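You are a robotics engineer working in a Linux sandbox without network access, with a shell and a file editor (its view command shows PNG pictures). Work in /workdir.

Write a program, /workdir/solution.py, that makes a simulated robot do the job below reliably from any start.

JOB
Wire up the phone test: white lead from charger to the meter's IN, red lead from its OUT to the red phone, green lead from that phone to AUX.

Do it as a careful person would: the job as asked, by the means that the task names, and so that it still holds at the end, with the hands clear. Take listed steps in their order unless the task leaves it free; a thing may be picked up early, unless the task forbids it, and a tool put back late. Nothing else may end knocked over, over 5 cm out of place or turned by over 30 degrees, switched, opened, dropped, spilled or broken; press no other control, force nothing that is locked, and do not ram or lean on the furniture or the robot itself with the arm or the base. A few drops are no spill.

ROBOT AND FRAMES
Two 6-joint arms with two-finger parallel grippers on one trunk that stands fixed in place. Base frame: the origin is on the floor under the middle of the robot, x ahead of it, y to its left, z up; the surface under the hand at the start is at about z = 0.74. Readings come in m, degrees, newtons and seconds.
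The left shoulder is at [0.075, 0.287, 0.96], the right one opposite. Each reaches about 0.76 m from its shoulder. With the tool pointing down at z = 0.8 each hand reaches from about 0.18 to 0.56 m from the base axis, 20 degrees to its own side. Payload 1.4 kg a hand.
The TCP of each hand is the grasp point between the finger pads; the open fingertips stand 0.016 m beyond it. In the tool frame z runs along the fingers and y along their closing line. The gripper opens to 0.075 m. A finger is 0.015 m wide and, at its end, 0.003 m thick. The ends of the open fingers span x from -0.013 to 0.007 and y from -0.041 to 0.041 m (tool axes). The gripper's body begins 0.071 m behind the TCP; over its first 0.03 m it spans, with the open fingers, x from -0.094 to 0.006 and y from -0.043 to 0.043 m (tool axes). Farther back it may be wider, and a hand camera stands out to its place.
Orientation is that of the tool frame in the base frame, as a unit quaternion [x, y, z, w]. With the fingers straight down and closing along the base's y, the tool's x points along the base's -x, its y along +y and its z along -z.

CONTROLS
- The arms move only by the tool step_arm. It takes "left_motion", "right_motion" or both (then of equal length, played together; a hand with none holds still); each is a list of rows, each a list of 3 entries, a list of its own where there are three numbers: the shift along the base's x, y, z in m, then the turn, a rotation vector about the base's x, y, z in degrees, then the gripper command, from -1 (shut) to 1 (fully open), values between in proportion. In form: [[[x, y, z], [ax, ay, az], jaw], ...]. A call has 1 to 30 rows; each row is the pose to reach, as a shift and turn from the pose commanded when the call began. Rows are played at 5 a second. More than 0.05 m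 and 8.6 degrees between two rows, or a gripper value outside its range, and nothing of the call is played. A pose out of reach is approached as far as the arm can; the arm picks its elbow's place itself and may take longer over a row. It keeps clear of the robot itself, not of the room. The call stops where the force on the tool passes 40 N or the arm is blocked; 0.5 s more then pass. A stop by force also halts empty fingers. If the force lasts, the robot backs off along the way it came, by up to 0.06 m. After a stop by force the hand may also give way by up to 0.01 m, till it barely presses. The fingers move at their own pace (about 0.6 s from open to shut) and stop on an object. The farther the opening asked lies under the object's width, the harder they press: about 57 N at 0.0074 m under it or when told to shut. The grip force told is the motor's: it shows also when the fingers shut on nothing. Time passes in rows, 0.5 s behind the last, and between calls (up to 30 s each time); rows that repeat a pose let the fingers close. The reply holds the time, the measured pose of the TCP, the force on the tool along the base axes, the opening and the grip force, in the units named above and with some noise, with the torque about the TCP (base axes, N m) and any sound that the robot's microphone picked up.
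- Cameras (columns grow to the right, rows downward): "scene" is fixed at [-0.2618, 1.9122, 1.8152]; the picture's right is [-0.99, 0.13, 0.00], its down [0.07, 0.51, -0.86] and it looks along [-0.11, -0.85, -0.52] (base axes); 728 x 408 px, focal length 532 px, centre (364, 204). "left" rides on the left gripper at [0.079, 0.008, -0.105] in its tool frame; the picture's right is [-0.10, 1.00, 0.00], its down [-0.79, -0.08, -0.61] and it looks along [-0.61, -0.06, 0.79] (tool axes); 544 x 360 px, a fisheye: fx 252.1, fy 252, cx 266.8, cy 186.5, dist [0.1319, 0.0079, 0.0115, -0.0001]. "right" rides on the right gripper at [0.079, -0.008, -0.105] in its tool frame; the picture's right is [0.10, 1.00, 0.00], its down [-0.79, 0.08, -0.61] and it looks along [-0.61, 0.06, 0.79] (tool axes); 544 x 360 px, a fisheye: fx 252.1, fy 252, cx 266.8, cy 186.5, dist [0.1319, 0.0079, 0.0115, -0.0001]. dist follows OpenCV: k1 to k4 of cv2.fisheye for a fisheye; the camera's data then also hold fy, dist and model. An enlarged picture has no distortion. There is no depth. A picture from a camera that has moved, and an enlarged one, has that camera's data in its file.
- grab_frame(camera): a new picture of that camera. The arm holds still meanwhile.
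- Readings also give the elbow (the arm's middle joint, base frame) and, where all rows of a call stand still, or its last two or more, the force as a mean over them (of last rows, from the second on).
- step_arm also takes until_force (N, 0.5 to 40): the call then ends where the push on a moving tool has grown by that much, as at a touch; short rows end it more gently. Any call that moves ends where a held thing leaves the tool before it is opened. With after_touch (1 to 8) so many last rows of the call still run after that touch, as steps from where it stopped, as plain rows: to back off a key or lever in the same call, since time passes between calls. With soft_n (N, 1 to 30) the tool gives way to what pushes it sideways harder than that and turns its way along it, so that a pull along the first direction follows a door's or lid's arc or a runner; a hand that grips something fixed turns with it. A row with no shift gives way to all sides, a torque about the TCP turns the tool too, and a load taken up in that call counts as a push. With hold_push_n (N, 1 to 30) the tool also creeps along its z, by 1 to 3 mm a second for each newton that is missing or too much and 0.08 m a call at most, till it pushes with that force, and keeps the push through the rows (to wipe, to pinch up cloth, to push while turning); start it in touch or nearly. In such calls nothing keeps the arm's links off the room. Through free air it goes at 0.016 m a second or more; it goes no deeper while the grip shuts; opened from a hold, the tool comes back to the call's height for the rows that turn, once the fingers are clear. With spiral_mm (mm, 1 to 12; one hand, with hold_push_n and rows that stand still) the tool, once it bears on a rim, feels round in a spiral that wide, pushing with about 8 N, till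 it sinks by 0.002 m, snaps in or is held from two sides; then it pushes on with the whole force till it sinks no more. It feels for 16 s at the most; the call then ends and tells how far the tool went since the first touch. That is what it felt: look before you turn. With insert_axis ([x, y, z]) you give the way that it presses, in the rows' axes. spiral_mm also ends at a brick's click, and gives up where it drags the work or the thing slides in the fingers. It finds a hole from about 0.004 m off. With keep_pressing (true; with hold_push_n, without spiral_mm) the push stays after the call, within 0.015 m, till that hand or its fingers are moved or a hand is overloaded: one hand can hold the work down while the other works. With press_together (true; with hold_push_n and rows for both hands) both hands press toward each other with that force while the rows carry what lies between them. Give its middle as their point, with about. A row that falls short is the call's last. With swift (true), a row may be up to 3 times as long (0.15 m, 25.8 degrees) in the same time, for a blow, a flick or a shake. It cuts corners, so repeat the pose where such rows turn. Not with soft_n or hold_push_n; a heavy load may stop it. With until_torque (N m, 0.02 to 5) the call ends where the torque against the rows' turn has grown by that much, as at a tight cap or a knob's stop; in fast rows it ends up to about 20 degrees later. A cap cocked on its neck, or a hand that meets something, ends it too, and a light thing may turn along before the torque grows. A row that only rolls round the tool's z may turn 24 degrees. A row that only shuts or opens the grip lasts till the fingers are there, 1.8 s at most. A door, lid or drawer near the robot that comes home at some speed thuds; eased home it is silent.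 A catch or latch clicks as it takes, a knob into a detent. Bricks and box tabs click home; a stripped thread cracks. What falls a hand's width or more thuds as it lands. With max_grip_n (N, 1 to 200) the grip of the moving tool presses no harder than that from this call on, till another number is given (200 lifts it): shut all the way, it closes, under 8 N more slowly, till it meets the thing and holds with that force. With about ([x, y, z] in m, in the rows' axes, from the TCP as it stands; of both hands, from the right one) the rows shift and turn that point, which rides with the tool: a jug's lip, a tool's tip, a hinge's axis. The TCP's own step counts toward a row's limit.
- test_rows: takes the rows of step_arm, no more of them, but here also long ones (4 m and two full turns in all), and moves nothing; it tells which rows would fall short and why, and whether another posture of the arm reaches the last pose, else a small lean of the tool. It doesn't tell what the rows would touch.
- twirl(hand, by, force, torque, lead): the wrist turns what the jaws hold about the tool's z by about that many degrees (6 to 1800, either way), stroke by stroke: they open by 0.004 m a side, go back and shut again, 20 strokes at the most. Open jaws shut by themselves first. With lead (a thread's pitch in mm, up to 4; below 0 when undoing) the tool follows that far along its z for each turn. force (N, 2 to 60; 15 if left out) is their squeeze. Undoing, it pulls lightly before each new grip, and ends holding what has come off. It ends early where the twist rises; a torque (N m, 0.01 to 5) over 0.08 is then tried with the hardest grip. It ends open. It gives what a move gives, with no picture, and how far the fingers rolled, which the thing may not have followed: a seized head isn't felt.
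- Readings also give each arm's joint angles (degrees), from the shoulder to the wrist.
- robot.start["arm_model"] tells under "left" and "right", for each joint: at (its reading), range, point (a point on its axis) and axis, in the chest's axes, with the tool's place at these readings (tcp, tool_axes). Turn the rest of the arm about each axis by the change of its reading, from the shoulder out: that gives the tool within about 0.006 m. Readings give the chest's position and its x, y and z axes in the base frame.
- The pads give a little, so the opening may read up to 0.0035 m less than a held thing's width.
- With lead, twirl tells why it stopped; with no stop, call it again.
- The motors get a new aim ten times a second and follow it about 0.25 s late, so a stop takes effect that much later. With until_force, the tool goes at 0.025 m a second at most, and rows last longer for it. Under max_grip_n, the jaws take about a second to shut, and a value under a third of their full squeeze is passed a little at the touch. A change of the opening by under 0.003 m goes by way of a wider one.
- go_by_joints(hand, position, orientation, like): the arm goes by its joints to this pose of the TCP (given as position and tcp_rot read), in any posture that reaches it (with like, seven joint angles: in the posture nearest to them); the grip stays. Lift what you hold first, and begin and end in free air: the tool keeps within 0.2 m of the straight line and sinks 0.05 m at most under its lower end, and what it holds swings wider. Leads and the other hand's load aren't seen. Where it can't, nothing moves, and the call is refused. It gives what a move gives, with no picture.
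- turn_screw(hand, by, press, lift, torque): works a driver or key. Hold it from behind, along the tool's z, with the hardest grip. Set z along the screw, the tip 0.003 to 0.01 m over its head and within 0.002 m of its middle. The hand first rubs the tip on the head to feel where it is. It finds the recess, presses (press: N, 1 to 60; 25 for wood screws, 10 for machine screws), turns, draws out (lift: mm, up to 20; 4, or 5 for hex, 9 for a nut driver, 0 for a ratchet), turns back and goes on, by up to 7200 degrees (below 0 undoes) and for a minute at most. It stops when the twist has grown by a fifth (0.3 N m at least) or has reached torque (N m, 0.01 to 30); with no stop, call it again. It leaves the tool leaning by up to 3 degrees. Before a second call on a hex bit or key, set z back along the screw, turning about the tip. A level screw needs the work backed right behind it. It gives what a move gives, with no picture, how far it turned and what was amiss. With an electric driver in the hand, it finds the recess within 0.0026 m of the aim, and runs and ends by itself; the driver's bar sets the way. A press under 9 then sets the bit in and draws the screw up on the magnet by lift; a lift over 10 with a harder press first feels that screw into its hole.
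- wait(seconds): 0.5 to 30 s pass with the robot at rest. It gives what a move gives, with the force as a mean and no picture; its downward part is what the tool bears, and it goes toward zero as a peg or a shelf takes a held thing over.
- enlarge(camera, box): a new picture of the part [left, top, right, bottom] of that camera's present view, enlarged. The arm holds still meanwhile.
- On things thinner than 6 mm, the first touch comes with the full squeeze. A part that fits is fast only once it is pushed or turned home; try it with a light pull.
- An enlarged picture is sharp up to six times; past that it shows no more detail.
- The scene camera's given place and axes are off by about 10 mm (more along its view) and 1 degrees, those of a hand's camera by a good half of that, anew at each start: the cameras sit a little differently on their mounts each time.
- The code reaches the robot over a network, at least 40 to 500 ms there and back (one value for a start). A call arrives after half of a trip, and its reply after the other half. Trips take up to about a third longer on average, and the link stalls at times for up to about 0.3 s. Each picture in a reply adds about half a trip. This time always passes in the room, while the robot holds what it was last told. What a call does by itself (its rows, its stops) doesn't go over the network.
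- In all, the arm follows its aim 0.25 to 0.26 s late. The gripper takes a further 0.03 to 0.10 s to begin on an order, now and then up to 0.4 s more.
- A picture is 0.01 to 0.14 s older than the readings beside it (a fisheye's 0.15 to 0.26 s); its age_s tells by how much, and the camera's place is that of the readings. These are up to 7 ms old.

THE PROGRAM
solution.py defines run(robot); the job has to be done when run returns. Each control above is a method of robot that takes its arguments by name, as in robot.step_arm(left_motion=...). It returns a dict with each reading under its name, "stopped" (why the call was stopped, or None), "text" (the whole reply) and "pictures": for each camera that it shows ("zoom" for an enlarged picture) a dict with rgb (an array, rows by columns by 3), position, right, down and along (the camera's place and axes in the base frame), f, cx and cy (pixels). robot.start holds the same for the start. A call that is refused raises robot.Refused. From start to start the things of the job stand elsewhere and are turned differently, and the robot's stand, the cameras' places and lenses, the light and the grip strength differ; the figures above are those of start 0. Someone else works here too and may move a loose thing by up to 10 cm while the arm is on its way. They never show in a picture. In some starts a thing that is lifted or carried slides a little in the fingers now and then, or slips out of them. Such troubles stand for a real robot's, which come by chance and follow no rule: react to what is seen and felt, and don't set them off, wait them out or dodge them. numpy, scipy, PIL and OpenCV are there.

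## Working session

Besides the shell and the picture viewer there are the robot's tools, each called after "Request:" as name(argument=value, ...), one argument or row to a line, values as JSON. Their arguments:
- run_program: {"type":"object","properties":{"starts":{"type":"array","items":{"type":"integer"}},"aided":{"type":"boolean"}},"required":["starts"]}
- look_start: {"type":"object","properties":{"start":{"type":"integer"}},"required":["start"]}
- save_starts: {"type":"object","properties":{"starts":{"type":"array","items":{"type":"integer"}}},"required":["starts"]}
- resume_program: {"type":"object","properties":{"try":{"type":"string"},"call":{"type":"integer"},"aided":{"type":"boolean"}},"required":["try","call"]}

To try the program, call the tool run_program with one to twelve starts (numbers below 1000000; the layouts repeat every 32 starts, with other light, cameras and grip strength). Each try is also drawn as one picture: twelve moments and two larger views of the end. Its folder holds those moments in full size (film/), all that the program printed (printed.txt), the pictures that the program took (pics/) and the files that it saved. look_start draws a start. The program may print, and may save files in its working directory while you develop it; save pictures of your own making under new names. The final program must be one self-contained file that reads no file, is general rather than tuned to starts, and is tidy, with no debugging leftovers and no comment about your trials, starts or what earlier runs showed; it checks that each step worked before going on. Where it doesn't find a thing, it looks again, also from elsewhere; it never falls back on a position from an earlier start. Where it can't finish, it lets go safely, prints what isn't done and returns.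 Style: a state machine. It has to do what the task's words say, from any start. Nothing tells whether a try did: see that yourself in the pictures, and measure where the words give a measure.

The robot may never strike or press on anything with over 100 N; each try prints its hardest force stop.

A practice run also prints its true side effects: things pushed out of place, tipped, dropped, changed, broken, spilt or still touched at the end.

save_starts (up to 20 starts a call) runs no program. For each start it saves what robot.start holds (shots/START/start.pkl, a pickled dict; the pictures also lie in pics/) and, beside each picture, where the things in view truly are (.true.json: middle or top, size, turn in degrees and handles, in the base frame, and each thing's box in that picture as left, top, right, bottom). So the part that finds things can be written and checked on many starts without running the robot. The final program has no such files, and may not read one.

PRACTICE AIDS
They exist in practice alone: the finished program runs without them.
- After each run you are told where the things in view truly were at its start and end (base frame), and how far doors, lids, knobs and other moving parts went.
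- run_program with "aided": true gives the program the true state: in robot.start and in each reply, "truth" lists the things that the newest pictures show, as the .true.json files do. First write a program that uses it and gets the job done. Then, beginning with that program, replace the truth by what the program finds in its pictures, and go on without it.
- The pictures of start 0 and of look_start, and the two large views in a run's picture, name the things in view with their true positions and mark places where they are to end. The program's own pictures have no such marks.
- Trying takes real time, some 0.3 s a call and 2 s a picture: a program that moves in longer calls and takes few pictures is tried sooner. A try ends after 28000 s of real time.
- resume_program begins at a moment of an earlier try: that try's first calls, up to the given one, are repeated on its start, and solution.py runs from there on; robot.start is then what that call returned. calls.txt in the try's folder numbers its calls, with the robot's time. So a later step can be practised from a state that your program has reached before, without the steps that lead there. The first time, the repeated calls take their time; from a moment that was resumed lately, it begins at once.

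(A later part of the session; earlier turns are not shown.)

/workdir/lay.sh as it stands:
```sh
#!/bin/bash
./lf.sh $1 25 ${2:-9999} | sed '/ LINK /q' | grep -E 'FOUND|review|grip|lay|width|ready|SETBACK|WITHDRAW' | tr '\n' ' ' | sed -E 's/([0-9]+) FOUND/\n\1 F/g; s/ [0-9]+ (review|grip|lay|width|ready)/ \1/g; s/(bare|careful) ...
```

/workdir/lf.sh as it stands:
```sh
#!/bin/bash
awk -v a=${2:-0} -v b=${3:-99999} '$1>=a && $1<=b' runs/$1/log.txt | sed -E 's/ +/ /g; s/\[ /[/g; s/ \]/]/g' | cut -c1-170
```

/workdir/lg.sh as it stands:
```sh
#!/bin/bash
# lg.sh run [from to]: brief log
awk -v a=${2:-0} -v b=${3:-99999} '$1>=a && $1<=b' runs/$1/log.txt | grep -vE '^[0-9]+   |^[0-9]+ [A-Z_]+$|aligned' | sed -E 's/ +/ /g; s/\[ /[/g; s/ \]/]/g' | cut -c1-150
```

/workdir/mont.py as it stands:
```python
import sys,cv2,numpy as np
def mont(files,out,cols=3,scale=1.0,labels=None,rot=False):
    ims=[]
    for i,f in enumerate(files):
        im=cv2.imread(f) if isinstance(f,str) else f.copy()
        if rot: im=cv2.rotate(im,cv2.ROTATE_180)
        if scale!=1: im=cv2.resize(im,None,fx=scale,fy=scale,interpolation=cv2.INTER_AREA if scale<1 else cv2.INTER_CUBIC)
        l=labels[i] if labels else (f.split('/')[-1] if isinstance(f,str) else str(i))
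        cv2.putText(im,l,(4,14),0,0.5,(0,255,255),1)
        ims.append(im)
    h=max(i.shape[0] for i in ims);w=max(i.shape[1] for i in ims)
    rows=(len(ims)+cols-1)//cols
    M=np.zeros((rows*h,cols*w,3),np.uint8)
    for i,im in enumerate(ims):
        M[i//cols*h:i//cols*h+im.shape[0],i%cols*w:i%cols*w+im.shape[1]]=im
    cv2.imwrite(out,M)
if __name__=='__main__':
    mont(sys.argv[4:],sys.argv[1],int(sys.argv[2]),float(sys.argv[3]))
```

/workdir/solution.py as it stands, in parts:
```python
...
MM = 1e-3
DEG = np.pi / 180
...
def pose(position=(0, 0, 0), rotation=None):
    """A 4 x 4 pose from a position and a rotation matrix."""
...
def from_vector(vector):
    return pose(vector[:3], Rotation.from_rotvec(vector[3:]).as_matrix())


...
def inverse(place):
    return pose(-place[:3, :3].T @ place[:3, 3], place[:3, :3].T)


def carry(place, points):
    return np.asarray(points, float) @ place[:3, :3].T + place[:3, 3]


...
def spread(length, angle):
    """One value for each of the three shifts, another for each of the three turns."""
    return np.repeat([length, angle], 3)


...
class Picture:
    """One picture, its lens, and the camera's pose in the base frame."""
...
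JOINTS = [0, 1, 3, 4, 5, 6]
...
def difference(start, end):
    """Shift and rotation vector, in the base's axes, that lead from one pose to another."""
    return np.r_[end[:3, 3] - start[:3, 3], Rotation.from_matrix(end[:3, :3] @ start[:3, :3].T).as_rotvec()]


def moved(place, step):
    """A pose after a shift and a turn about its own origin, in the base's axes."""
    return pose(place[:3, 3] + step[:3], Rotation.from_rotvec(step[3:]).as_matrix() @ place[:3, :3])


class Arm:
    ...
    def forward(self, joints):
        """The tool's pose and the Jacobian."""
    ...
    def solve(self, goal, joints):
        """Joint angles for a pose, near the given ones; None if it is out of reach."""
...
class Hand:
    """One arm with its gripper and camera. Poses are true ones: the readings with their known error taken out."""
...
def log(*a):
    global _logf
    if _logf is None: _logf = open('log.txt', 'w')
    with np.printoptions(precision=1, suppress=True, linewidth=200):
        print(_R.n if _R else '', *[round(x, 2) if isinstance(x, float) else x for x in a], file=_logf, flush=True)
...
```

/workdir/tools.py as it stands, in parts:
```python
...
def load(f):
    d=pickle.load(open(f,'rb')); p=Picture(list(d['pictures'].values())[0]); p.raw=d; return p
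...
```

Request:
run_program(
  starts=[3,13,20,25],
)

```text
start 3: the program ran to its end; ended at 1302 s after 642 calls; force stops 0; side effects: none; picture: runs/021_start3/film.png
truly, at the start (base frame, m): white lead middle [0.314, 0.166, 0.743]; white wide plug middle [0.428, 0.195, 0.745], turned -105.0 degrees; white small plug middle [0.387, 0.085, 0.744], turned -104.0 degrees; red lead middle [0.401, 0.153, 0.742]; red wide plug middle [0.5, 0.219, 0.744], turned -85.0 degrees; red small plug middle [0.498, 0.098, 0.744], turned -86.0 degrees; green lead middle [0.336, -0.148, 0.742]; green jack plug middle [0.458, -0.149, 0.744], turned -119.0 degrees; green jack plug middle [0.39, -0.248, 0.744], turned -119.0 degrees; burnt charging board middle [0.35, 0.49, 0.743], turned -90.0 degrees
truly, at the end (base frame, m): white lead middle [0.418, 0.208, 0.759]; white wide plug middle [0.511, 0.28, 0.78], turned -90.0 degrees; white small plug middle [0.511, 0.137, 0.779], turned -90.0 degrees; red lead middle [0.417, 0.013, 0.76]; red wide plug middle [0.511, 0.083, 0.78], turned -90.0 degrees; red small plug middle [0.511, -0.061, 0.78], turned -90.0 degrees; green lead middle [0.416, -0.155, 0.76]; green jack plug middle [0.514, -0.09, 0.78], turned -91.0 degrees; green jack plug middle [0.514, -0.22, 0.78], turned -90.0 degrees; burnt charging board middle [0.35, 0.49, 0.743], turned -90.0 degrees; board rest middle [0.4, 0.6, 0.744], turned -90.0 degrees; new charging board middle [0.4, 0.6, 0.751], turned -90.0 degrees
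All three leads are plugged in.

start 13: the program ran to its end; ended at 683 s after 363 calls; force stops 0; side effects: none; picture: runs/021_start13/film.png
truly, at the start (base frame, m): white lead middle [0.317, 0.119, 0.743]; white wide plug middle [0.439, 0.142, 0.744], turned -98.0 degrees; white small plug middle [0.381, 0.038, 0.744], turned -107.0 degrees; red lead middle [0.311, 0.019, 0.742]; red wide plug middle [0.407, 0.085, 0.744], turned -86.0 degrees; red small plug middle [0.411, -0.035, 0.744], turned -86.0 degrees; green lead middle [0.365, -0.307, 0.742]; green jack plug middle [0.419, -0.198, 0.744], turned -55.0 degrees; green jack plug middle [0.478, -0.303, 0.744], turned -55.0 degrees; new charging board middle [0.4, 0.45, 0.751], turned -90.0 degrees; burnt charging board middle [0.35, 0.34, 0.743], turned -90.0 degrees; board rest middle [0.4, 0.45, 0.744], turned -90.0 degrees; phone leaflet middle [0.616, 0.64, 0.882], turned -90.0 degrees
truly, at the end (base frame, m): white lead middle [0.417, 0.059, 0.762]; white wide plug middle [0.511, 0.13, 0.78], turned -90.0 degrees; white small plug middle [0.511, -0.013, 0.78], turned -91.0 degrees; red lead middle [0.338, -0.067, 0.742]; red wide plug middle [0.401, 0.082, 0.744], turned -44.0 degrees; red small plug middle [0.422, -0.196, 0.744], turned -119.0 degrees; green lead middle [0.33, -0.332, 0.742]; green jack plug middle [0.431, -0.281, 0.745], turned -93.0 degrees; green jack plug middle [0.431, -0.388, 0.745], turned -91.0 degrees; burnt charging board middle [0.35, 0.34, 0.743], turned -90.0 degrees; new charging board middle [0.4, 0.45, 0.751], turned -90.0 degrees; board rest middle [0.4, 0.45, 0.744], turned -90.0 degrees; phone leaflet middle [0.616, 0.64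, 0.882], turned -90.0 degrees
Not done: the red lead's wide plug in the meter's OUT; the red lead's small plug in the red phone; the green lead's jack plug in the red phone; the green lead's jack plug in AUX

start 20: the program ran to its end; ended at 979 s after 560 calls; force stops 0; side effects: none; picture: runs/021_start20/film.png
truly, at the start (base frame, m): white lead middle [0.248, 0.135, 0.742]; white wide plug middle [0.334, 0.215, 0.744], turned -75.0 degrees; white small plug middle [0.351, 0.101, 0.744], turned -75.0 degrees; red lead middle [0.325, 0.062, 0.743]; red wide plug middle [0.438, 0.101, 0.744], turned -100.0 degrees; red small plug middle [0.405, -0.015, 0.744], turned -100.0 degrees; green lead middle [0.196, -0.211, 0.739]; green jack plug middle [0.306, -0.161, 0.744], turned -94.0 degrees; green jack plug middle [0.286, -0.279, 0.744], turned -94.0 degrees; burnt charging board middle [0.3, 0.39, 0.743], turned -90.0 degrees
truly, at the end (base frame, m): white lead middle [0.368, 0.109, 0.76]; white wide plug middle [0.461, 0.18, 0.78], turned -90.0 degrees; white small plug middle [0.46, 0.038, 0.78], turned -93.0 degrees; red lead middle [0.367, -0.089, 0.76]; red wide plug middle [0.461, -0.017, 0.78], turned -90.0 degrees; red small plug middle [0.461, -0.161, 0.78], turned -90.0 degrees; green lead middle [0.367, -0.255, 0.76]; green jack plug middle [0.464, -0.19, 0.78], turned -90.0 degrees; green jack plug middle [0.464, -0.32, 0.78], turned -90.0 degrees; burnt charging board middle [0.3, 0.39, 0.743], turned -90.0 degrees; new charging board middle [0.35, 0.5, 0.751], turned -90.0 degrees; board rest middle [0.35, 0.5, 0.744], turned -90.0 degrees; phone leaflet middle [0.566, 0.69, 0.882], turned -90.0 degrees
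All three leads are plugged in.

start 25: the program ran to its end; ended at 1167 s after 703 calls; force stops 0; side effects: none; picture: runs/021_start25/film.png
truly, at the start (base frame, m): white lead middle [0.236, 0.069, 0.742]; white wide plug middle [0.314, 0.157, 0.744], turned -70.0 degrees; white small plug middle [0.342, 0.045, 0.744], turned -70.0 degrees; red lead middle [0.293, -0.067, 0.743]; red wide plug middle [0.397, -0.008, 0.744], turned -90.0 degrees; red small plug middle [0.385, -0.128, 0.744], turned -90.0 degrees; green lead middle [0.368, -0.12, 0.742]; green jack plug middle [0.49, -0.114, 0.744], turned -116.0 degrees; green jack plug middle [0.427, -0.217, 0.744], turned -116.0 degrees; burnt charging board middle [0.3, 0.39, 0.743], turned -90.0 degrees
truly, at the end (base frame, m): white lead middle [0.368, 0.108, 0.76]; white wide plug middle [0.461, 0.18, 0.78], turned -90.0 degrees; white small plug middle [0.461, 0.037, 0.78], turned -90.0 degrees; red lead middle [0.367, -0.09, 0.761]; red wide plug middle [0.461, -0.017, 0.78], turned -90.0 degrees; red small plug middle [0.461, -0.161, 0.78], turned -90.0 degrees; green lead middle [0.341, -0.207, 0.751]; green jack plug middle [0.441, -0.228, 0.749], turned -149.0 degrees; green jack plug middle [0.375, -0.323, 0.745], turned -125.0 degrees; burnt charging board middle [0.3, 0.39, 0.743], turned -90.0 degrees; new charging board middle [0.35, 0.5, 0.751], turned -90.0 degrees; board rest middle [0.35, 0.5, 0.744], turned -90.0 degrees; phone leaflet middle [0.566, 0.69, 0.882], turned -90.0 degrees
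Not done: the green lead's jack plug in the red phone; the green lead's jack plug in AUX
```

```bash
cd /workdir; for s in 3 13 20 25; do echo; echo == $s; ./lay.sh 021_start$s; done; for s in 3 20; do grep -E " seat | OUT |PUSHED" runs/021_start$s/log.txt | sed -E 's/ +/ /g' | cut -c1-110; done
```

```text
== 3

53 F 3 [512 98 3] [-12 159] review 0 grip T 27 [-15 0 0] 33 width 11 lay [443 -55 -0] [-80 5] 
80 F 2 [509 223 32] [-18 139] review 4 taken T pinned T 
84 F 1 [401 83 -14] [-125 -55] review 6 taken T crossing T pinned T 
88 F 0 [448 146 -25] [-79 -136] review 0 bare F grip T 25 [-18 0 0] 33 width 14 lay [449 282 -0] [-80 0] 
126 F 2 [510 222 33] [-18 139] review 1 taken T 
130 F 1 [400 80 -25] [-126 -59] review 4 taken T pinned T 
138 F 2 [510 222 33] [-17 138] review 1 taken T grip T 31 [-18 0 0] 33 width 14 lay [446 64 -0] [-80 -20] 
170 F 1 [400 80 -27] [-126 -58] review 2 bare F cord T 
182 F 1 [400 80 -27] [-126 -59] review 2 bare F cord T grip F 17 [-40 0 0] 15 width 3 lay [447 148 -27] [-80 10] 

== 13

35 F 5 [479 -299 32] [-37 74] review 0 grip T 23 [-15 0 0] 33 width 7 lay [433 -392 -1] [-80 -20] 
60 F 4 [419 -189 34] [-99 52] review 0 grip T 23 [-15 0 0] 33 width 7 lay [436 -277 -1] [-80 -35] 
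83 F 3 [424 -36 2] [-99 176] review 0 grip T 27 [-15 0 0] 33 width 10 lay [438 -209 -1] [-80 5] 
108 F 2 [415 90 42] [-114 159] review 3 pinned T 
138 F 2 [416 91 42] [-113 159] review 3 pinned T grip T 31 [-18 0 0] 33 140 WITHDRAW 
145 F 2 [416 90 42] [-114 159] review 3 pinned T grip T 31 [-18 0 0] 33 147 WITHDRAW 
152 F 2 [417 91 42] [-113 160] review 3 pinned T grip T 31 [-18 0 0] 33 154 WITHDRAW 
159 F 2 [416 90 42] [-114 159] review 3 pinned T grip T 31 [-18 0 0] 33 161 WITHDRAW 

== 20

35 F 5 [299 -280 -3] [-177 41] review 0 grip F 23 [-15 0 0] 2 width 7 lay [382 -340 0] [-95 -20] 
60 F 4 [319 -155 32] [-155 36] review 0 grip F 23 [-15 0 0] 15 width 7 lay [395 -225 0] [-80 -35] 
85 F 3 [416 -17 -8] [-56 143] review 0 grip T 27 [-15 0 0] 33 width 11 lay [394 -156 0] [-80 5] 
109 F 2 [441 101 29] [-32 117] review 0 grip T 31 [-18 0 0] 33 width 14 lay [394 -36 0] [-80 -20] 
141 F 0 [344 220 15] [-127 39] review 0 grip F 31 [-18 0 0] 15 width 14 lay [392 181 0] [-80 0] 

== 25

58 F 5 [408 -240 -29] [-74 68] review 3 pinned T 
79 F 4 [505 -121 -26] [24 70] review 4 crossing T cord T 
96 F 0 [335 161 19] [-148 -18] review 0 grip F 31 [-18 0 0] 15 width 15 lay [404 179 -0] [-80 0] 
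134 F 5 [442 -224 -25] [-39 84] review 3 pinned T grip T 23 [-15 0 0] 33 width 7 lay [402 -328 -0] [-80 -20] 
158 F 4 [502 -116 15] [21 75] review 5 cord T pinned T 
162 F 3 [405 -159 -5] [-75 3] review 3 bare F taken T cord T 
175 F 3 [405 -159 -5] [-75 3] review 3 bare F taken T cord T grip F 17 [-65 1 -5] 15 width 3 lay [401 -178 -5] [-80 -15] 
205 F 4 [502 -117 15] [20 75] review 5 cord T pinned T 
224 F 4 [502 -116 15] [20 75] review 5 cord T pinned T grip F 17 [-65 0 -2] 15 width 2 lay [400 -227 17] [-80 -35] 
263 F 3 [373 -237 8] [-107 -74] review 2 bare F 
273 F 3 [373 -237 8] [-107 -74] review 2 bare F grip T 27 [-15 0 0] 33 width 11 lay [401 -158 -0] [-80 5] 
310 F 4 [434 -135 -0] [-47 56] review 5 pinned T 
315 F 3 [397 -153 5] [-83 9] review 5 bare F taken T 
320 F 4 [433 -150 2] [-47 41] review 5 pinned T grip T 23 [-15 0 0] 33 324 WITHDRAW 
330 F 4 [434 -150 1] [-46 41] review 5 pinned T grip T 23 [-15 0 0] 33 334 WITHDRAW 
340 F 4 [434 -150 1] [-46 41] review 5 pinned T grip T 23 [-15 0 0] 33 width 7 lay [400 -227 -0] [-80 -35] 
271 PUSHED 0 13 snap [ 8.1 -0.3 0.1 -0.2 0.2 0.2] 9.1
337 PUSHED 1 9 snap [ 3.9 -0.1 -1.3 -0. -0.2 0. ] 6.5
397 PUSHED 2 16 snap [ 8.6 -0.5 0.3 -0.4 -0.1 0.3] 9.1
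465 PUSHED 3 16 [-3.4 1.2 -6.3 1.4 1.5 -0.1] 6.5
496 PUSHED 3 13 snap [ 6.3 0.2 0.1 0.4 0.2 -0.1] 6.5
559 PUSHED 4 16 snap [11.9 0.3 1.4 0.2 0. 0.4] 14.0
617 PUSHED 5 13 snap [12.7 -0.2 -0.1 -0.3 0.5 -0. ] 14.0
624 seat [0.95, 0.89, 0.82] 98 [-1.4 -0.2 0.9 0.1 1. -0. ] 0.25
627 seat [1.0, 1.0, 1.0] 97 [-6.2 -0.6 4.1 0. -2.6 0. ] 1.69
630 seat [0.99, 0.9] 102 [-0.6 -0.2 0.3 0.2 0.9 -0. ] 0.28
634 seat [0.99, 1.0] 89 [-1.1 0.1 0.8 0.1 0.5 -0.1] 0.2
637 seat [0.97, 1.0] 76 [-1.6 -0. 1.1 -0.6 0.4 0.1] 0.37
640 seat [1.0, 1.0] 74 [-5.3 -0.3 3.9 0. 1. 0.1] 0.1
239 PUSHED 0 16 snap [ 8.1 0.1 0.2 0.3 0.3 -0. ] 9.1
310 PUSHED 1 13 snap [ 2.4 0.6 -0.6 0. 0.5 -0.2] 6.5
367 PUSHED 2 16 snap [ 9. 0.5 0.2 0.4 0.3 -0.1] 9.1
419 PUSHED 3 16 snap [6.7 0.2 0. 0. 0.3 0.5] 6.5
475 PUSHED 4 16 snap [13. -0.5 0.3 0. 0. 0.3] 14.0
535 PUSHED 5 16 snap [11.7 -0.4 0.1 -0.2 0.7 0. ] 14.0
542 seat [0.93, 0.88, 0.79] 94 [-1.3 -0.2 0.9 0.1 1. 0. ] 0.25
545 seat [0.52, 1.0, 1.0] 98 [-8.5 -0. 6.3 -2.5 1.9 -0.7] 1.47
549 seat [0.94, 0.85] 93 [-2.1 0. 1.3 0.2 1.1 0.2] 0.24
552 seat [1.0, 1.0] 90 [-3.6 -0.1 2.5 0.2 1.3 -0. ] 0.28
555 seat [0.94, 1.0] 77 [-2. -0.2 1.7 -0.3 -0.4 0. ] 0.2
558 seat [1.0, 1.0] 81 [-6.5 -0.7 4.6 0.3 1.4 0. ] 0.13
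```

```bash
cd /workdir && n=$(grep -m1 "LINK 2" runs/021_start13/log.txt | cut -d' ' -f1); ./lf.sh 021_start13 $n 999 | grep -vE 'creep|down|press' | head -50 | cut -c1-120
```

```text
291 CHOOSE
291 LINK 2 the red lead's wide plug in the meter's OUT
291 SEEK
293 device 0.87 356 [-22.5 8.3 -15. 1.9 1.7 0.6]
293 error [-13.5 -19.7 9.8] [6.5 1.9 -1.5]
294 guess 0.87 [406. 79.9 744.] 40.0
295 plug 1.0 85 [416.8 90.4 743.7 44.6 -0.1 0.]
295 FOUND 2 [416.3 90.3 44.6] [-113.8 159.]
295 PLAN
295 APPROACH
295 grip True 31.0 [-18. 0. 0.] 33.0
297 plug 0.24 37 [420.2 84.9 759.5 47.4 -2.9 -1.5]
297 WITHDRAW
298 SEEK
300 device 1.0 455 [-0.1 1. -0.7 0.6 -0. -0.1]
300 error [-13.3 -18.6 9.2] [6.5 1.9 -0.9]
301 guess 0.87 [406. 80.3 744.] 40.0
302 plug 1.0 80 [416.5 90.8 743.7 44.3 -0.1 0.1]
302 FOUND 2 [416. 90.8 44.3] [-114.1 159.5]
302 PLAN
302 APPROACH
302 grip True 31.0 [-18. 0. 0.] 33.0
304 plug 0.28 39 [428.2 94. 751.1 43.6 -3.3 -1.1]
304 WITHDRAW
305 SEEK
307 device 1.0 455 [-0.3 0.8 0.6 0.1 -0.1 0.]
307 error [-13.7 -19. 9.5] [6.5 2. -0.8]
308 guess 0.86 [407. 80.8 744.] 40.0
309 plug 1.0 81 [416.7 90.8 743.4 44.2 -0. 0.1]
309 FOUND 2 [415.9 90.8 44.2] [-114.2 159.4]
309 PLAN
309 APPROACH
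309 grip True 31.0 [-18. 0. 0.] 33.0
311 plug 0.3 42 [426.5 91.3 754.5 43.3 -3.7 -1.2]
311 WITHDRAW
312 SEEK
314 device 1.0 456 [0.3 0.3 -0.3 0. -0. -0.]
314 error [-13.5 -19.1 9.1] [6.5 2. -0.7]
315 guess 0.87 [406. 80.8 744.] 40.0
316 plug 1.0 81 [416.1 91. 744.3 44.2 -0.1 0.]
316 FOUND 2 [415.9 91. 44.2] [-114.2 159.7]
316 PLAN
316 APPROACH
316 grip True 31.0 [-18. 0. 0.] 33.0
318 plug 0.38 50 [428.5 99.5 762. 42.1 -5.1 0.1]
318 WITHDRAW
319 SEEK
321 device 1.0 456 [0.4 0.1 0.6 0. -0.1 0.]
321 error [-13.4 -19.2 9.4] [6.5 2.1 -0.7]
322 guess 0.87 [407. 81. 744.] 40.0
```

```bash
cd /workdir && cat pp.py | head -30; python pp.py 021_start13 107 140 294 297 304 311
```

```text
"""pp.py run calls...: show the raw pictures taken at those calls"""
import sys,glob,os,cv2
from mont import mont
run=sys.argv[1]; want=[]
for a in sys.argv[2:]: lo,_,hi=a.partition('-'); want+=range(int(lo),int(hi or lo)+1)
pngs=sorted((p for p in glob.glob(f'runs/{run}/pics/*.png') if not os.path.basename(p).startswith('000_')),key=lambda p:int(os.path.basename(p).split('_')[0]))
calls=[int(l.split()[0]) for l in open(f'runs/{run}/calls.txt') if l.split()[-1] in('enlarge','grab_frame')]
sel=[(c,p) for c,p in zip(calls,pngs) if c in want][:12]
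c=min(len(sel),4 if len(sel)>6 else 3)
mont([p for _,p in sel],'view/a.png',c,{4:0.6,3:0.75,2:1,1:1}[c],[str(c) for c,_ in sel],rot=True)
```

View /workdir/view/a.png

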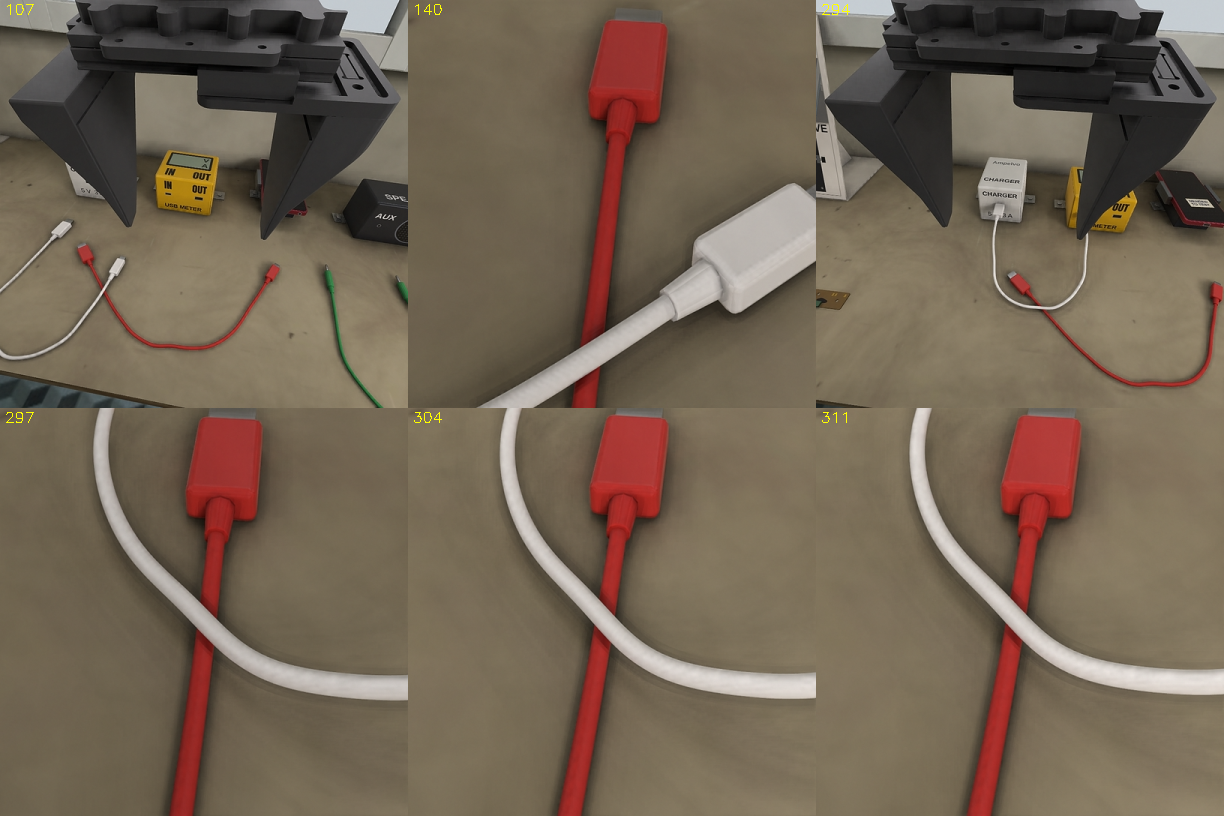

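```bash
cd /workdir && cat > em.py <<'EOF'
import sys,glob,pickle,re,numpy as np
from solution import *
rows=[]
for d in sorted(sum((glob.glob(f'runs/{r}_start*') for r in sys.argv[1:]),[])):
    f=open(d+'/rec.pkl','rb'); start=pickle.load(f)[2]; n=0; cams={}; J={}
    class R: pass
    r=R(); r.start=start
    H={s:Hand(r,s) for s in('left','right')}
    while True:
        try: nm,k,out=pickle.load(f)
        except EOFError: break
        n+=1
        if isinstance(out,str): continue
        if nm=='step_arm':
            for s in H: J[s]=np.radians(out[s+'_joint angles'])[JOINTS]
        if nm=='enlarge':
            z=dict(out['pictures']['zoom']); z['rgb']=np.zeros((2,2,3)); s=k['camera']
            cams[n]=(s,Picture(z).told@inverse(H[s].told_mount),J[s])
    last={}; state=''
    for l in open(d+'/log.txt'):
        m=re.match(r'(\d+) ([A-Z_]+)$',l.strip())
        if m: state=m[2]
        m=re.match(r'(\d+) +error \[(.*)\] \[(.*)\]',l)
        if not m: continue
        s,read,j=cams[int(m[1])]; E=from_vector(np.r_[np.array(m[2].split(),float)*MM,np.array(m[3].split(),float)*DEG]); true=read@E
        if s in last:
            r0,E0,j0,st0=last[s]; t0=r0@E0
            if np.linalg.norm(difference(r0,read)[:3])>0.04:
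                pa=read@E0
                pb=pose(read[:3,3]+t0[:3,3]-r0[:3,3],read[:3,:3]@E0[:3,:3])
                pd=pose(read[:3,3]+t0[:3,3]-r0[:3,3],t0[:3,:3]@r0[:3,:3].T@read[:3,:3])
                arm=H[s].arm; J0=arm.forward(j0)[1]; J1=arm.forward(j)[1]; e0=difference(r0,t0)
                outs=[pa,pb,pd]
                for sig in ([0.3,0.3,0.3,3,3,3],[1,1,1,3,3,3]):
                    S=np.diag((np.array(sig)*DEG)**2); B=np.diag(spread(8*MM,0.7*DEG)**2)
                    outs.append(moved(read,(J1@S@J0.T+B)@np.linalg.solve(J0@S@J0.T+B,e0)))
                tgt=carry(true,(0,0,0.08))
                rows.append((st0+'>'+state,[np.linalg.norm(carry(p@inverse(true),tgt)-tgt)*1e3 for p in outs]+[np.linalg.norm(difference(p,true)[3:])/DEG for p in outs]))
        last[s]=(read,E,j,state)
np.set_printoptions(precision=1,suppress=True,linewidth=200)
for k in sorted({r[0] for r in rows}):
    A=np.array([r[1] for r in rows if r[0]==k])
    if len(A)>4: print(k,len(A),'rms',np.sqrt((A**2).mean(0)),'max',A.max(0))
EOF
python em.py 021; for s in 3 13 20 25; do grep -E "error|devices" runs/021_start$s/log.txt | awk 'NR==1||NR%25==2' | sed -E 's/ +/ /g'; done
```

```text
APPROACH>ALIGN 16 rms [6.3 4.2 3.6 2.6 2.5 0.7 0.7 1.3 1.6 1.5] max [20.6 13.   9.4  4.5  4.4  1.5  1.5  3.3  5.   4.4]
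APPROACH>APPROACH 36 rms [2.1 2.  2.  2.  2.1 0.  0.  0.1 0.1 0.1] max [4.6 4.2 4.1 4.1 4.1 0.  0.  0.2 0.4 0.4]
APPROACH>SEEK 20 rms [11.5 11.5 11.7  6.4  7.   1.5  1.5  2.   1.3  1.4] max [23.2 21.4 21.8 18.5 20.7  3.3  3.3  4.   2.9  3.3]
INSPECT>INSPECT 6 rms [4.2 4.2 4.1 2.3 2.3 0.8 0.8 0.8 0.5 0.5] max [6.6 6.5 6.5 2.9 2.8 1.2 1.2 1.2 0.8 0.8]
PUSH>SEEK 12 rms [8.3 7.4 7.7 5.4 5.9 1.3 1.3 1.3 0.8 0.8] max [20.  12.3 12.3 13.7 15.9  2.6  2.6  2.2  1.4  1.5]
SEEK>APPROACH 38 rms [7.2 7.8 8.1 5.1 5.7 0.  0.  1.4 1.2 1.2] max [19.  22.9 24.8 16.  16.9  0.   0.   4.2  4.2  4.1]
SEEK>SEEK 46 rms [9.4 9.4 9.4 5.4 5.4 1.7 1.7 1.8 0.7 0.7] max [26.6 27.  27.1 12.1 11.5  4.3  4.3  4.4  1.3  1.4]
32 devices [529.3 281.4 780. -0.6] [527.3 138. 780. -0.6] [523.5 -60.9 780. -0.6] [ 522.4 -219.6 780. -0.6] [ 7.8 -3.9 0. 1.2]
34 error [ 2.3 -0.9 0.4] [ 2.1 0.9 -2. ]
180 error [-0.3 3. -0.9] [-1.2 -1.3 -1. ]
346 error [ 0.3 1.1 -0.8] [-1.3 -1.4 -1. ]
523 error [ 0.6 -6.7 4.5] [ 2.5 1.3 -2.6]
30 devices [531.4 125.5 780. -2. ] [526.6 -17.9 780. -1.9] [ 518.2 -216.5 780. -1.8] [ 514.2 -375.5 780. -1.9] [-7.1 12.1 0. -4. ]
32 error [24. 5.5 5.2] [-0. 2.8 -0.1]
224 error [-5.7 -7.3 -4.9] [ 4.3 -2.1 2.1]
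30 devices [472.2 182.5 780. 0.7] [473.9 38.9 780. 0.7] [ 474.5 -160.1 780. 0.8] [ 477.3 -319. 780. 0.7] [-2.9 26.5 0. -1.3]
32 error [-2.3 1.3 0.3] [-0.8 -0.3 -0.7]
213 error [5.2 7.6 1.1] [-1.4 2.1 2. ]
378 error [ 0.3 -1.5 1.3] [-0.6 0.3 -1. ]
545 error [1.1 9.8 4. ] [-2.3 1.9 2.6]
36 devices [484.3 179. 780. -0.3] [483.6 35.8 780. -0.2] [ 481. -163.3 780. -0.2] [ 482. -308.9 780. -0.1] [ 17.8 -13.5 0. 0.7]
76 error [-6.6 9.8 -0.9] [-1.1 -5.1 -2.8]
221 error [-4.7 11. -2.6] [-1.8 -4.8 -2.7]
372 error [-8.4 7.5 -6.5] [-0.3 -4.5 -3.2]
539 error [-5.7 11.9 -7.4] [-1.9 -3.9 -1.5]
```

```bash
cd /workdir && ./lg.sh 021_start25 340 999 | grep -vE ' device | error' | awk '$1>=355' | grep -vE 'TABLE|touch|held 1.0|held 0.9|under' | cut -c1-120 | tail -62
```

```text
356 lay [400.8 -227. -0.2] [-80. -35.]
360 LAY 1 the white lead's small plug in the meter's IN
364 FOUND 1 [366. 45.1 -7.7] [-117.6 8.9]
364 ready True
365 LAY 2 the red lead's wide plug in the meter's OUT
370 FOUND 2 [400.7 -27.2 16.2] [-82.6 -8.9]
370 ready True
370 LAY 5 the green lead's jack plug in AUX
375 FOUND 5 [398.7 -324.9 -20.2] [-83.3 -16.1]
375 ready True
375 LAY 3 the red lead's small plug in the red phone
379 FOUND 3 [394.9 -157.5 18.5] [-86.2 5.5]
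379 ready True
379 LAY 4 the green lead's jack plug in the red phone
384 FOUND 4 [402.9 -221.9 -27.] [-77.9 -29.9]
384 ready True
385 LINK 0 the white lead's wide plug in the charger
389 FOUND 0 [405.7 185.2 -0.9] [-78.6 5.8]
389 grip True 31.0 [-18. 0. 0.] 33.0
404 width 14.8
431 PUSHED 0 16 snap [8.2 -0.1 0.4 -0. 0.1 -0.1] 9.1
434 LINK 1 the white lead's small plug in the meter's IN
438 FOUND 1 [367.2 42.7 -23.9] [-116.4 6.5]
438 grip True 27.4 [-15.7 0. 0.] 33.0
455 width 11.2
501 PUSHED 1 9 snap [4.8 -0.1 0.4 -0.6 0.3 0.1] 6.5
505 LINK 2 the red lead's wide plug in the meter's OUT
510 FOUND 2 [400.7 -27.2 16.2] [-82.6 -8.9]
510 grip True 31.0 [-18. 0. 0.] 33.0
521 width 14.7
571 PUSHED 2 13 snap [9. 0.3 0. 0.4 0.1 -0.3] 9.1
574 LINK 3 the red lead's small plug in the red phone
578 FOUND 3 [405.2 -163.1 11.] [-75.8 -0.1]
578 grip True 27.4 [-15.7 0. 0.] 33.0
590 width 11.4
618 PUSHED 3 16 snap [6.8 0.4 0.1 0.6 -0. -0.5] 6.5
621 LINK 4 the green lead's jack plug in the red phone
626 FOUND 4 [454.1 -226.8 -73.2] [-26.7 -34.6]
626 grip False 17.0 [-98.6 -9.7 35.] 35.0
634 FOUND 4 [454.7 -226.9 -73.8] [-26.1 -34.7]
634 grip False 17.0 [-94.7 -6. 25.] 35.0
642 FOUND 4 [453.9 -225.6 -72.9] [-26.9 -33.4]
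642 grip False 17.0 [-94.5 -6.2 27.5] 35.0
650 FOUND 4 [453.7 -226.1 -72.8] [-27.1 -33.9]
650 grip False 17.0 [-94.5 -6. 27.5] 35.0
658 FOUND 4 [453.7 -226.3 -73.3] [-27.1 -34.1]
658 grip False 17.0 [-94.6 -6. 25.] 35.0
666 FOUND 4 [453.6 -225.8 -72.3] [-27.2 -33.6]
666 grip False 17.0 [-94.5 -6. 27.5] 35.0
674 FOUND 4 [452.9 -227.1 -72.9] [-27.9 -34.9]
674 grip False 17.0 [-98.5 -9.5 35.] 35.0
682 FOUND 4 [454.2 -225.8 -74.] [-26.5 -33.6]
682 grip False 17.0 [-94.5 -6.2 27.5] 35.0
690 FOUND 4 [453.8 -226.5 -73.4] [-27. -34.3]
690 grip False 17.0 [-94.5 -6.4 27.5] 35.0
698 FOUND 4 [453.8 -224.7 -72.7] [-27. -32.5]
698 grip False 17.0 [-94.4 -6.4 27.5] 35.0
```

```bash
cd /workdir && ./lf.sh 021_start25 621 636 | cut -c1-120; python pp.py 021_start25 57 157 204 262 309 382 577 624 628
```

```text
621 CHOOSE
621 LINK 4 the green lead's jack plug in the red phone
621 SEEK
623 device 0.93 341 [-0.4 -9.8 3.9 -1.2 -0.1 1.]
623 error [-8.8 15.5 -4.5] [0.2 -4.7 -3.2]
624 guess 0.95 [382. -311.9 744.] -30.0
624 guess 0.79 [448. -204.9 744.] -70.0
624 guess 0.78 [429. -150.9 744.] 110.0
624 guess 0.71 [398. -128.9 744.] 0.0
625 plug 1.0 71 [389.6 -318.2 746.6 -34.5 0.3 -0.1]
626 plug 0.91 59 [455.1 -226.6 743.2 -73.2 -0.6 -0.2]
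626 FOUND 4 [454.1 -226.8 -73.2] [-26.7 -34.6]
626 PLAN
626 APPROACH
626 grip False 17.0 [-98.6 -9.7 35.] 35.0
628 plug 0.44 31 [459.2 -246.2 758.7 -69.3 -4.7 0.6]
628 WITHDRAW
629 SEEK
631 device 0.88 407 [0.2 3.1 -0.3 0.6 -0.1 0.2]
631 error [-9.5 15.3 -5.] [0.5 -4.5 -2.6]
632 guess 0.94 [382. -310.8 744.] -30.0
632 guess 0.79 [449. -204.8 744.] -70.0
632 guess 0.78 [430. -149.8 744.] 110.0
632 guess 0.71 [281. -485.8 744.] 150.0
633 plug 1.0 70 [389.7 -317.6 746.6 -35. 0.2 -0.1]
634 plug 0.93 59 [455.7 -226.7 743.2 -73.8 -0.5 -0.2]
634 FOUND 4 [454.7 -226.9 -73.8] [-26.1 -34.7]
634 PLAN
634 APPROACH
634 grip False 17.0 [-94.7 -6. 25.] 35.0
636 plug 0.21 14 [453.8 -240. 763.5 -66.4 -4.8 -0.1]
636 WITHDRAW
```

View /workdir/view/a.png

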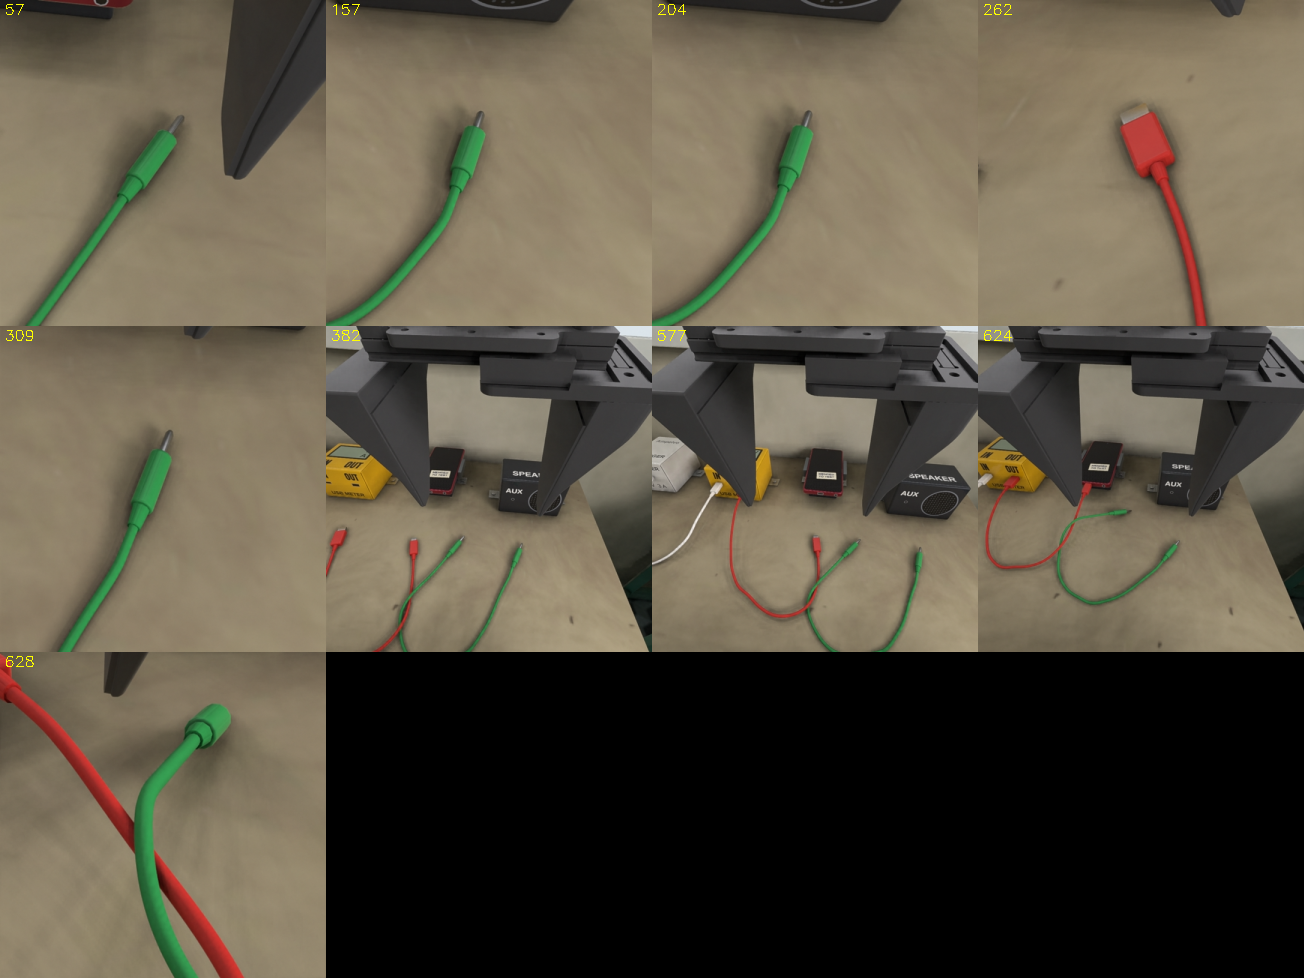

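```bash
cd /workdir && cat > em2.py <<'EOF'
import sys,glob,pickle,re,os,numpy as np
from solution import *
def load(d):
    f=open(d+'/rec.pkl','rb'); start=pickle.load(f)[2]; n=0; cams={}; J={}
    class R: pass
    r=R(); r.start=start
    H={s:Hand(r,s) for s in('left','right')}
    while True:
        try: nm,k,out=pickle.load(f)
        except EOFError: break
        n+=1
        if isinstance(out,str): continue
        if nm=='step_arm':
            for s in H: J[s]=np.radians(out[s+'_joint angles'])[JOINTS]
        if nm=='enlarge':
            z=dict(out['pictures']['zoom']); z['rgb']=np.zeros((2,2,3)); s=k['camera']
            cams[n]=(s,Picture(z).told@inverse(H[s].told_mount),J[s])
    seq={'left':[],'right':[]}; state=''
    for l in open(d+'/log.txt'):
        m=re.match(r'(\d+) ([A-Z_]+)$',l.strip())
        if m: state=m[2]
        m=re.match(r'(\d+) +error \[(.*)\] \[(.*)\]',l)
        if not m: continue
        s,read,j=cams[int(m[1])]; E=from_vector(np.r_[np.array(m[2].split(),float)*MM,np.array(m[3].split(),float)*DEG])
        seq[s].append((state,read,difference(read,read@E),H[s].arm.forward(j)[1]))
    return list(seq.values())
S=sum((load(d) for d in sorted(sum((glob.glob(f'runs/{r}_start*') for r in sys.argv[1:]),[]))),[])
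np.set_printoptions(precision=1,suppress=True,linewidth=200)
def Hm(read,J):
    p=read[:3,3]; B=np.eye(6); B[:3,3:]=-np.cross(np.eye(3),p-(0.5,0,0.78)).T*1
    B[:3,3:]=np.cross(np.eye(3),p-(0.5,0,0.78)).T
    return np.c_[J,B]
for seq in S:
    q=[x for x in seq if x[0]!='APPROACH']
    if len(q)<8: continue
    W=1/spread(2*MM,0.5*DEG); pr=1/np.r_[np.array([1,1,1,3,3,3])*DEG,spread(10*MM,1*DEG)]
    A=np.vstack([Hm(r,J)*W[:,None] for _,r,e,J in q]+[np.diag(pr)]); b=np.r_[np.concatenate([e*W for _,r,e,J in q]),np.zeros(12)]
    x=np.linalg.lstsq(A,b,rcond=None)[0]; res=(b-A@x)[:-12].reshape(-1,6)/W
    print(len(q),x[:6]/DEG,x[6:9]*1e3,x[9:]/DEG,'res',res.std(0)[:3]*1e3,res.std(0)[3:]/DEG)
def run(sig,base,keep,noise,rot_from_plug=True):
    out={}
    for seq in S:
        P0=np.diag(np.r_[np.array(sig)*DEG,base]**2); P=P0.copy(); x=np.zeros(12); loc=np.zeros(6); last=None
        for st,read,e,J in seq:
            H=Hm(read,J); inn=e-H@x-loc
            far=last is None or np.linalg.norm(read[:3,3]-last[1][:3,3])>0.04
            if last and far: out.setdefault(last[0][:4]+'>'+st[:4],[]).append(np.linalg.norm(inn[:3]+np.cross(inn[3:],read[:3,2]*0.08))*1e3)
            if far or keep is None:
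                if st!='APPROACH' or rot_from_plug:
                    K=P@H.T@np.linalg.inv(H@P@H.T+np.diag(noise**2)); x=x+K@(e-H@x)
                    if keep is not None: P=P-K@H@P; P=P+keep*P0
            loc=e-H@x; last=(st,read)
    ks=['APPR>ALIG','APPR>SEEK','PUSH>SEEK','SEEK>APPR','SEEK>SEEK']
    return np.array([np.sqrt(np.mean(np.square(out[k]))) for k in ks]),np.array([max(out[k]) for k in ks])
for sig in ([0.3,0.3,0.3,3,3,3],[1,1,1,3,3,3]):
  for keep,noise in ((None,spread(0.01*MM,0.01*DEG)),(None,spread(3*MM,0.7*DEG)),(0,spread(3*MM,0.7*DEG)),(0.02,spread(3*MM,0.7*DEG))):
    for rp in (True,False): print(sig[0],keep,noise[0],rp,*run(sig,spread(8*MM,0.7*DEG),keep,noise,rp))
EOF
python em2.py 021
```

```text
8 [ 0.3  1.3  0.5 -5.  -4.7 -0.3] [-5.6 13.6  8.1] [ 2.7 -0.7 -1. ] res [1.2 5.1 0.6] [0.8 0.2 0.9]
26 [-1.4  0.3 -0.7  6.5  0.8 -2.6] [15.5  7.2 -4.3] [-0.2 -0.4 -1.1] res [1.8 1.2 1.7] [0.2 0.6 0.3]
22 [-0.4  0.2  0.4  2.3 -0.4 -2.1] [ 7.6 -1.3  1.9] [ 0.4 -0.4  0.2] res [0.4 0.8 0.4] [0.1 0.1 0.2]
40 [-0.   0.2  0.1  0.1 -1.3 -0.6] [ 2.2 -3.3  1.6] [-0.4 -0.4  0.3] res [0.6 0.6 0.7] [0.1 0.2 0.2]
21 [ 0.5  0.5 -0.1 -3.7  0.6  1.3] [-7.1  1.1  9.3] [-0.2 -0.5 -0.3] res [0.5 0.8 0.6] [0.1 0.1 0.1]
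55 [ 0.5 -1.7  2.6 -5.6 -0.3 -2.3] [-2.1  3.5  6.2] [-1.2 -0.5  0.1] res [0.8 3.4 1.5] [0.3 0.4 0.3]
38 [ 0.3  1.6 -0.5 -0.1  0.8  2. ] [ 1.4  3.  12.2] [-0.2 -1.5 -0.6] res [0.4 0.7 0.8] [0.2 0.1 0.1]
42 [-0.2  0.1  0.3  2.   0.8 -2.2] [7.9 5.2 1.4] [-0.4 -0.5 -0.2] res [1.  1.  0.6] [0.1 0.3 0.2]
0.3 None 1e-05 True [2.6 6.2 4.9 4.8 5.3] [ 5.  17.9 13.7 15.5 12.2]
0.3 None 1e-05 False [2.4 6.1 5.2 4.9 5.3] [ 4.2 17.6 14.1 15.8 12.1]
0.3 None 0.003 True [2.6 6.2 4.9 4.8 5.3] [ 4.9 18.  13.5 15.4 12.1]
0.3 None 0.003 False [2.4 6.1 5.2 4.9 5.3] [ 4.2 17.8 14.  15.8 12. ]
0.3 0 0.003 True [2.4 4.9 3.9 4.1 5.1] [ 3.9 15.1 10.7 13.3 11.8]
0.3 0 0.003 False [2.5 6.2 4.5 4.8 4.4] [ 3.7 17.8 13.1 16.5 11.1]
0.3 0.02 0.003 True [2.4 5.  3.9 4.1 4.9] [ 3.6 15.8 11.1 13.2 11.7]
0.3 0.02 0.003 False [2.5 6.2 4.6 4.8 4.5] [ 3.8 17.8 13.3 16.2 11.2]
1 None 1e-05 True [2.5 6.7 4.9 5.1 5.2] [ 4.2 19.5 14.2 15.9 11.7]
1 None 1e-05 False [2.5 7.4 5.8 5.6 5.2] [ 4.2 19.7 15.9 16.8 11.5]
1 None 0.003 True [2.5 6.8 4.9 5.2 5.2] [ 4.2 19.6 14.1 16.  11.7]
1 None 0.003 False [2.5 7.4 5.8 5.6 5.2] [ 4.2 19.8 15.8 16.9 11.4]
1 0 0.003 True [2.4 4.7 3.8 4.1 4.9] [ 3.9 13.5 10.6 13.4 11.5]
1 0 0.003 False [2.5 7.3 4.5 5.1 4.3] [ 3.8 19.8 12.9 17.8 10.5]
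1 0.02 0.003 True [2.4 4.9 3.8 4.1 4.7] [ 3.6 14.6 10.6 13.4 11.4]
1 0.02 0.003 False [2.5 7.4 4.5 5.1 4.3] [ 3.9 19.8 12.7 17.5 10.5]
```

```bash
cd /workdir && for d in runs/02[01]_start*; do echo -n "$d: "; sed -n '/RELATE/,/ devices /p' $d/log.txt | grep -E 'wide|close' | awk '{printf "%s%s ", ($2=="wide"?"| ":""), $3}'; echo; done; ./lf.sh 021_start25 9 36 | grep -E "wide|close|RELATE"
```

```text
runs/020_start0: | 0.64 1.0 | 0.53 0.99 | 0.56 1.0 | 0.73 1.0 | 0.61 1.0 | 0.46 0.88 
runs/020_start11: | 0.58 1.0 | 0.41 0.99 | 0.51 1.0 | 0.48 1.0 | 0.69 1.0 | 0.36 0.88 
runs/020_start3: | 0.42 1.0 | 0.39 1.0 | 0.57 1.0 | 0.56 1.0 | 0.61 1.0 | 0.5 0.97 
runs/020_start7: | 0.55 1.0 | 0.7 0.99 | 0.46 1.0 | 0.57 0.99 | 0.44 1.0 | 0.37 1.0 
runs/021_start13: | 0.65 1.0 | 0.56 0.99 | 0.37 1.0 | 0.56 1.0 | 0.54 1.0 | 0.61 0.99 
runs/021_start20: | 0.48 1.0 | 0.69 0.99 | 0.42 0.99 | 0.68 1.0 | 0.56 1.0 | 0.5 0.9 
runs/021_start25: | 0.65 1.0 | 0.61 0.99 | 0.56 1.0 | 0.52 1.0 | 0.62 1.0 | 0.39 0.41 
runs/021_start3: | 0.44 1.0 | 0.38 1.0 | 0.55 1.0 | 0.56 1.0 | 0.61 1.0 | 0.48 0.97 
10 wide 0.12 [442.3 -49.9 779.2 3.6 1.3 4.8]
10 wide 0.15 [439.9 -43.8 781.7 4.5 1.2 5.8]
10 wide 0.43 [467.7 -169.8 754.1 -5.5 5.1 -1.6]
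11 close 1.0 598 [466.5 -173.6 756.1 -1.9 4.7 0.1]
11 wide 0.27 [446. -321.9 763.9 0.2 3.1 -1.]
14 wide 0.29 [466.8 180.6 781.2 4.2 0.9 5.2]
14 wide 0.51 [471.2 52.8 769.6 4.1 2.5 6.1]
15 close 0.99 773 [476.1 52.5 765.3 -0.8 3. 2.9]
15 wide 0.22 [474.3 62.5 763.8 -4.5 3. -0.3]
17 wide 0.6 [465.2 187. 762.5 -5.3 4.3 -0.4]
18 close 1.0 558 [468.8 186.9 759.6 -1. 3.9 1.7]
18 wide 0.18 [446.4 208.8 769.3 -1.8 2.9 2.1]
21 wide 0.37 [466. -310.9 757.3 -1.9 4.9 1.2]
22 close 0.88 595 [466.8 -311.2 757.5 -1.8 4.9 3.7]
22 RELATE
25 wide 0.65 [469.8 191.3 768.4 1.5 2.8 3.3]
26 close 1.0 558 [474. 192.5 765.4 -1. 3.4 2.6]
26 wide 0.61 [467.1 50.9 763.1 -1.1 3.8 3.6]
27 close 0.99 769 [471.2 49.4 758.5 -0.9 3.4 2.6]
30 wide 0.56 [476.2 14.4 757.8 -3.5 3.3 -0.7]
31 close 1.0 774 [476.2 14.8 756.2 -2.2 3.8 -1.2]
31 wide 0.52 [461.7 -179. 765.7 -4.6 3.9 -4.9]
32 close 1.0 597 [467.1 -184.1 761.1 -2.2 3.9 -1.2]
34 wide 0.62 [470.8 -163.1 754.4 -2.2 4.3 -0.3]
35 close 1.0 598 [468.1 -164.7 757. -1.8 5. 1.6]
35 wide 0.39 [448.5 -319.1 765.2 2.8 3. 6.3]
36 close 0.41 278 [466.3 -328.1 749. 1.1 4.2 4.5]
```

```bash
cd /workdir && python replay.py 021_start25 22 36 && cp view/a.png view/b.png && python pp.py 021_start25 34 36 && python - <<'EOF'
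import cv2,numpy as np
a=cv2.imread('/workdir/view/a.png'); b=cv2.imread('/workdir/view/b.png')
w=max(a.shape[1],b.shape[1]); cv2.imwrite('/workdir/view/a.png',np.vstack([np.pad(x,((0,0),(0,w-x.shape[1]),(0,0))) for x in (a,b)]))
EOF
```

```text
(no output)
```

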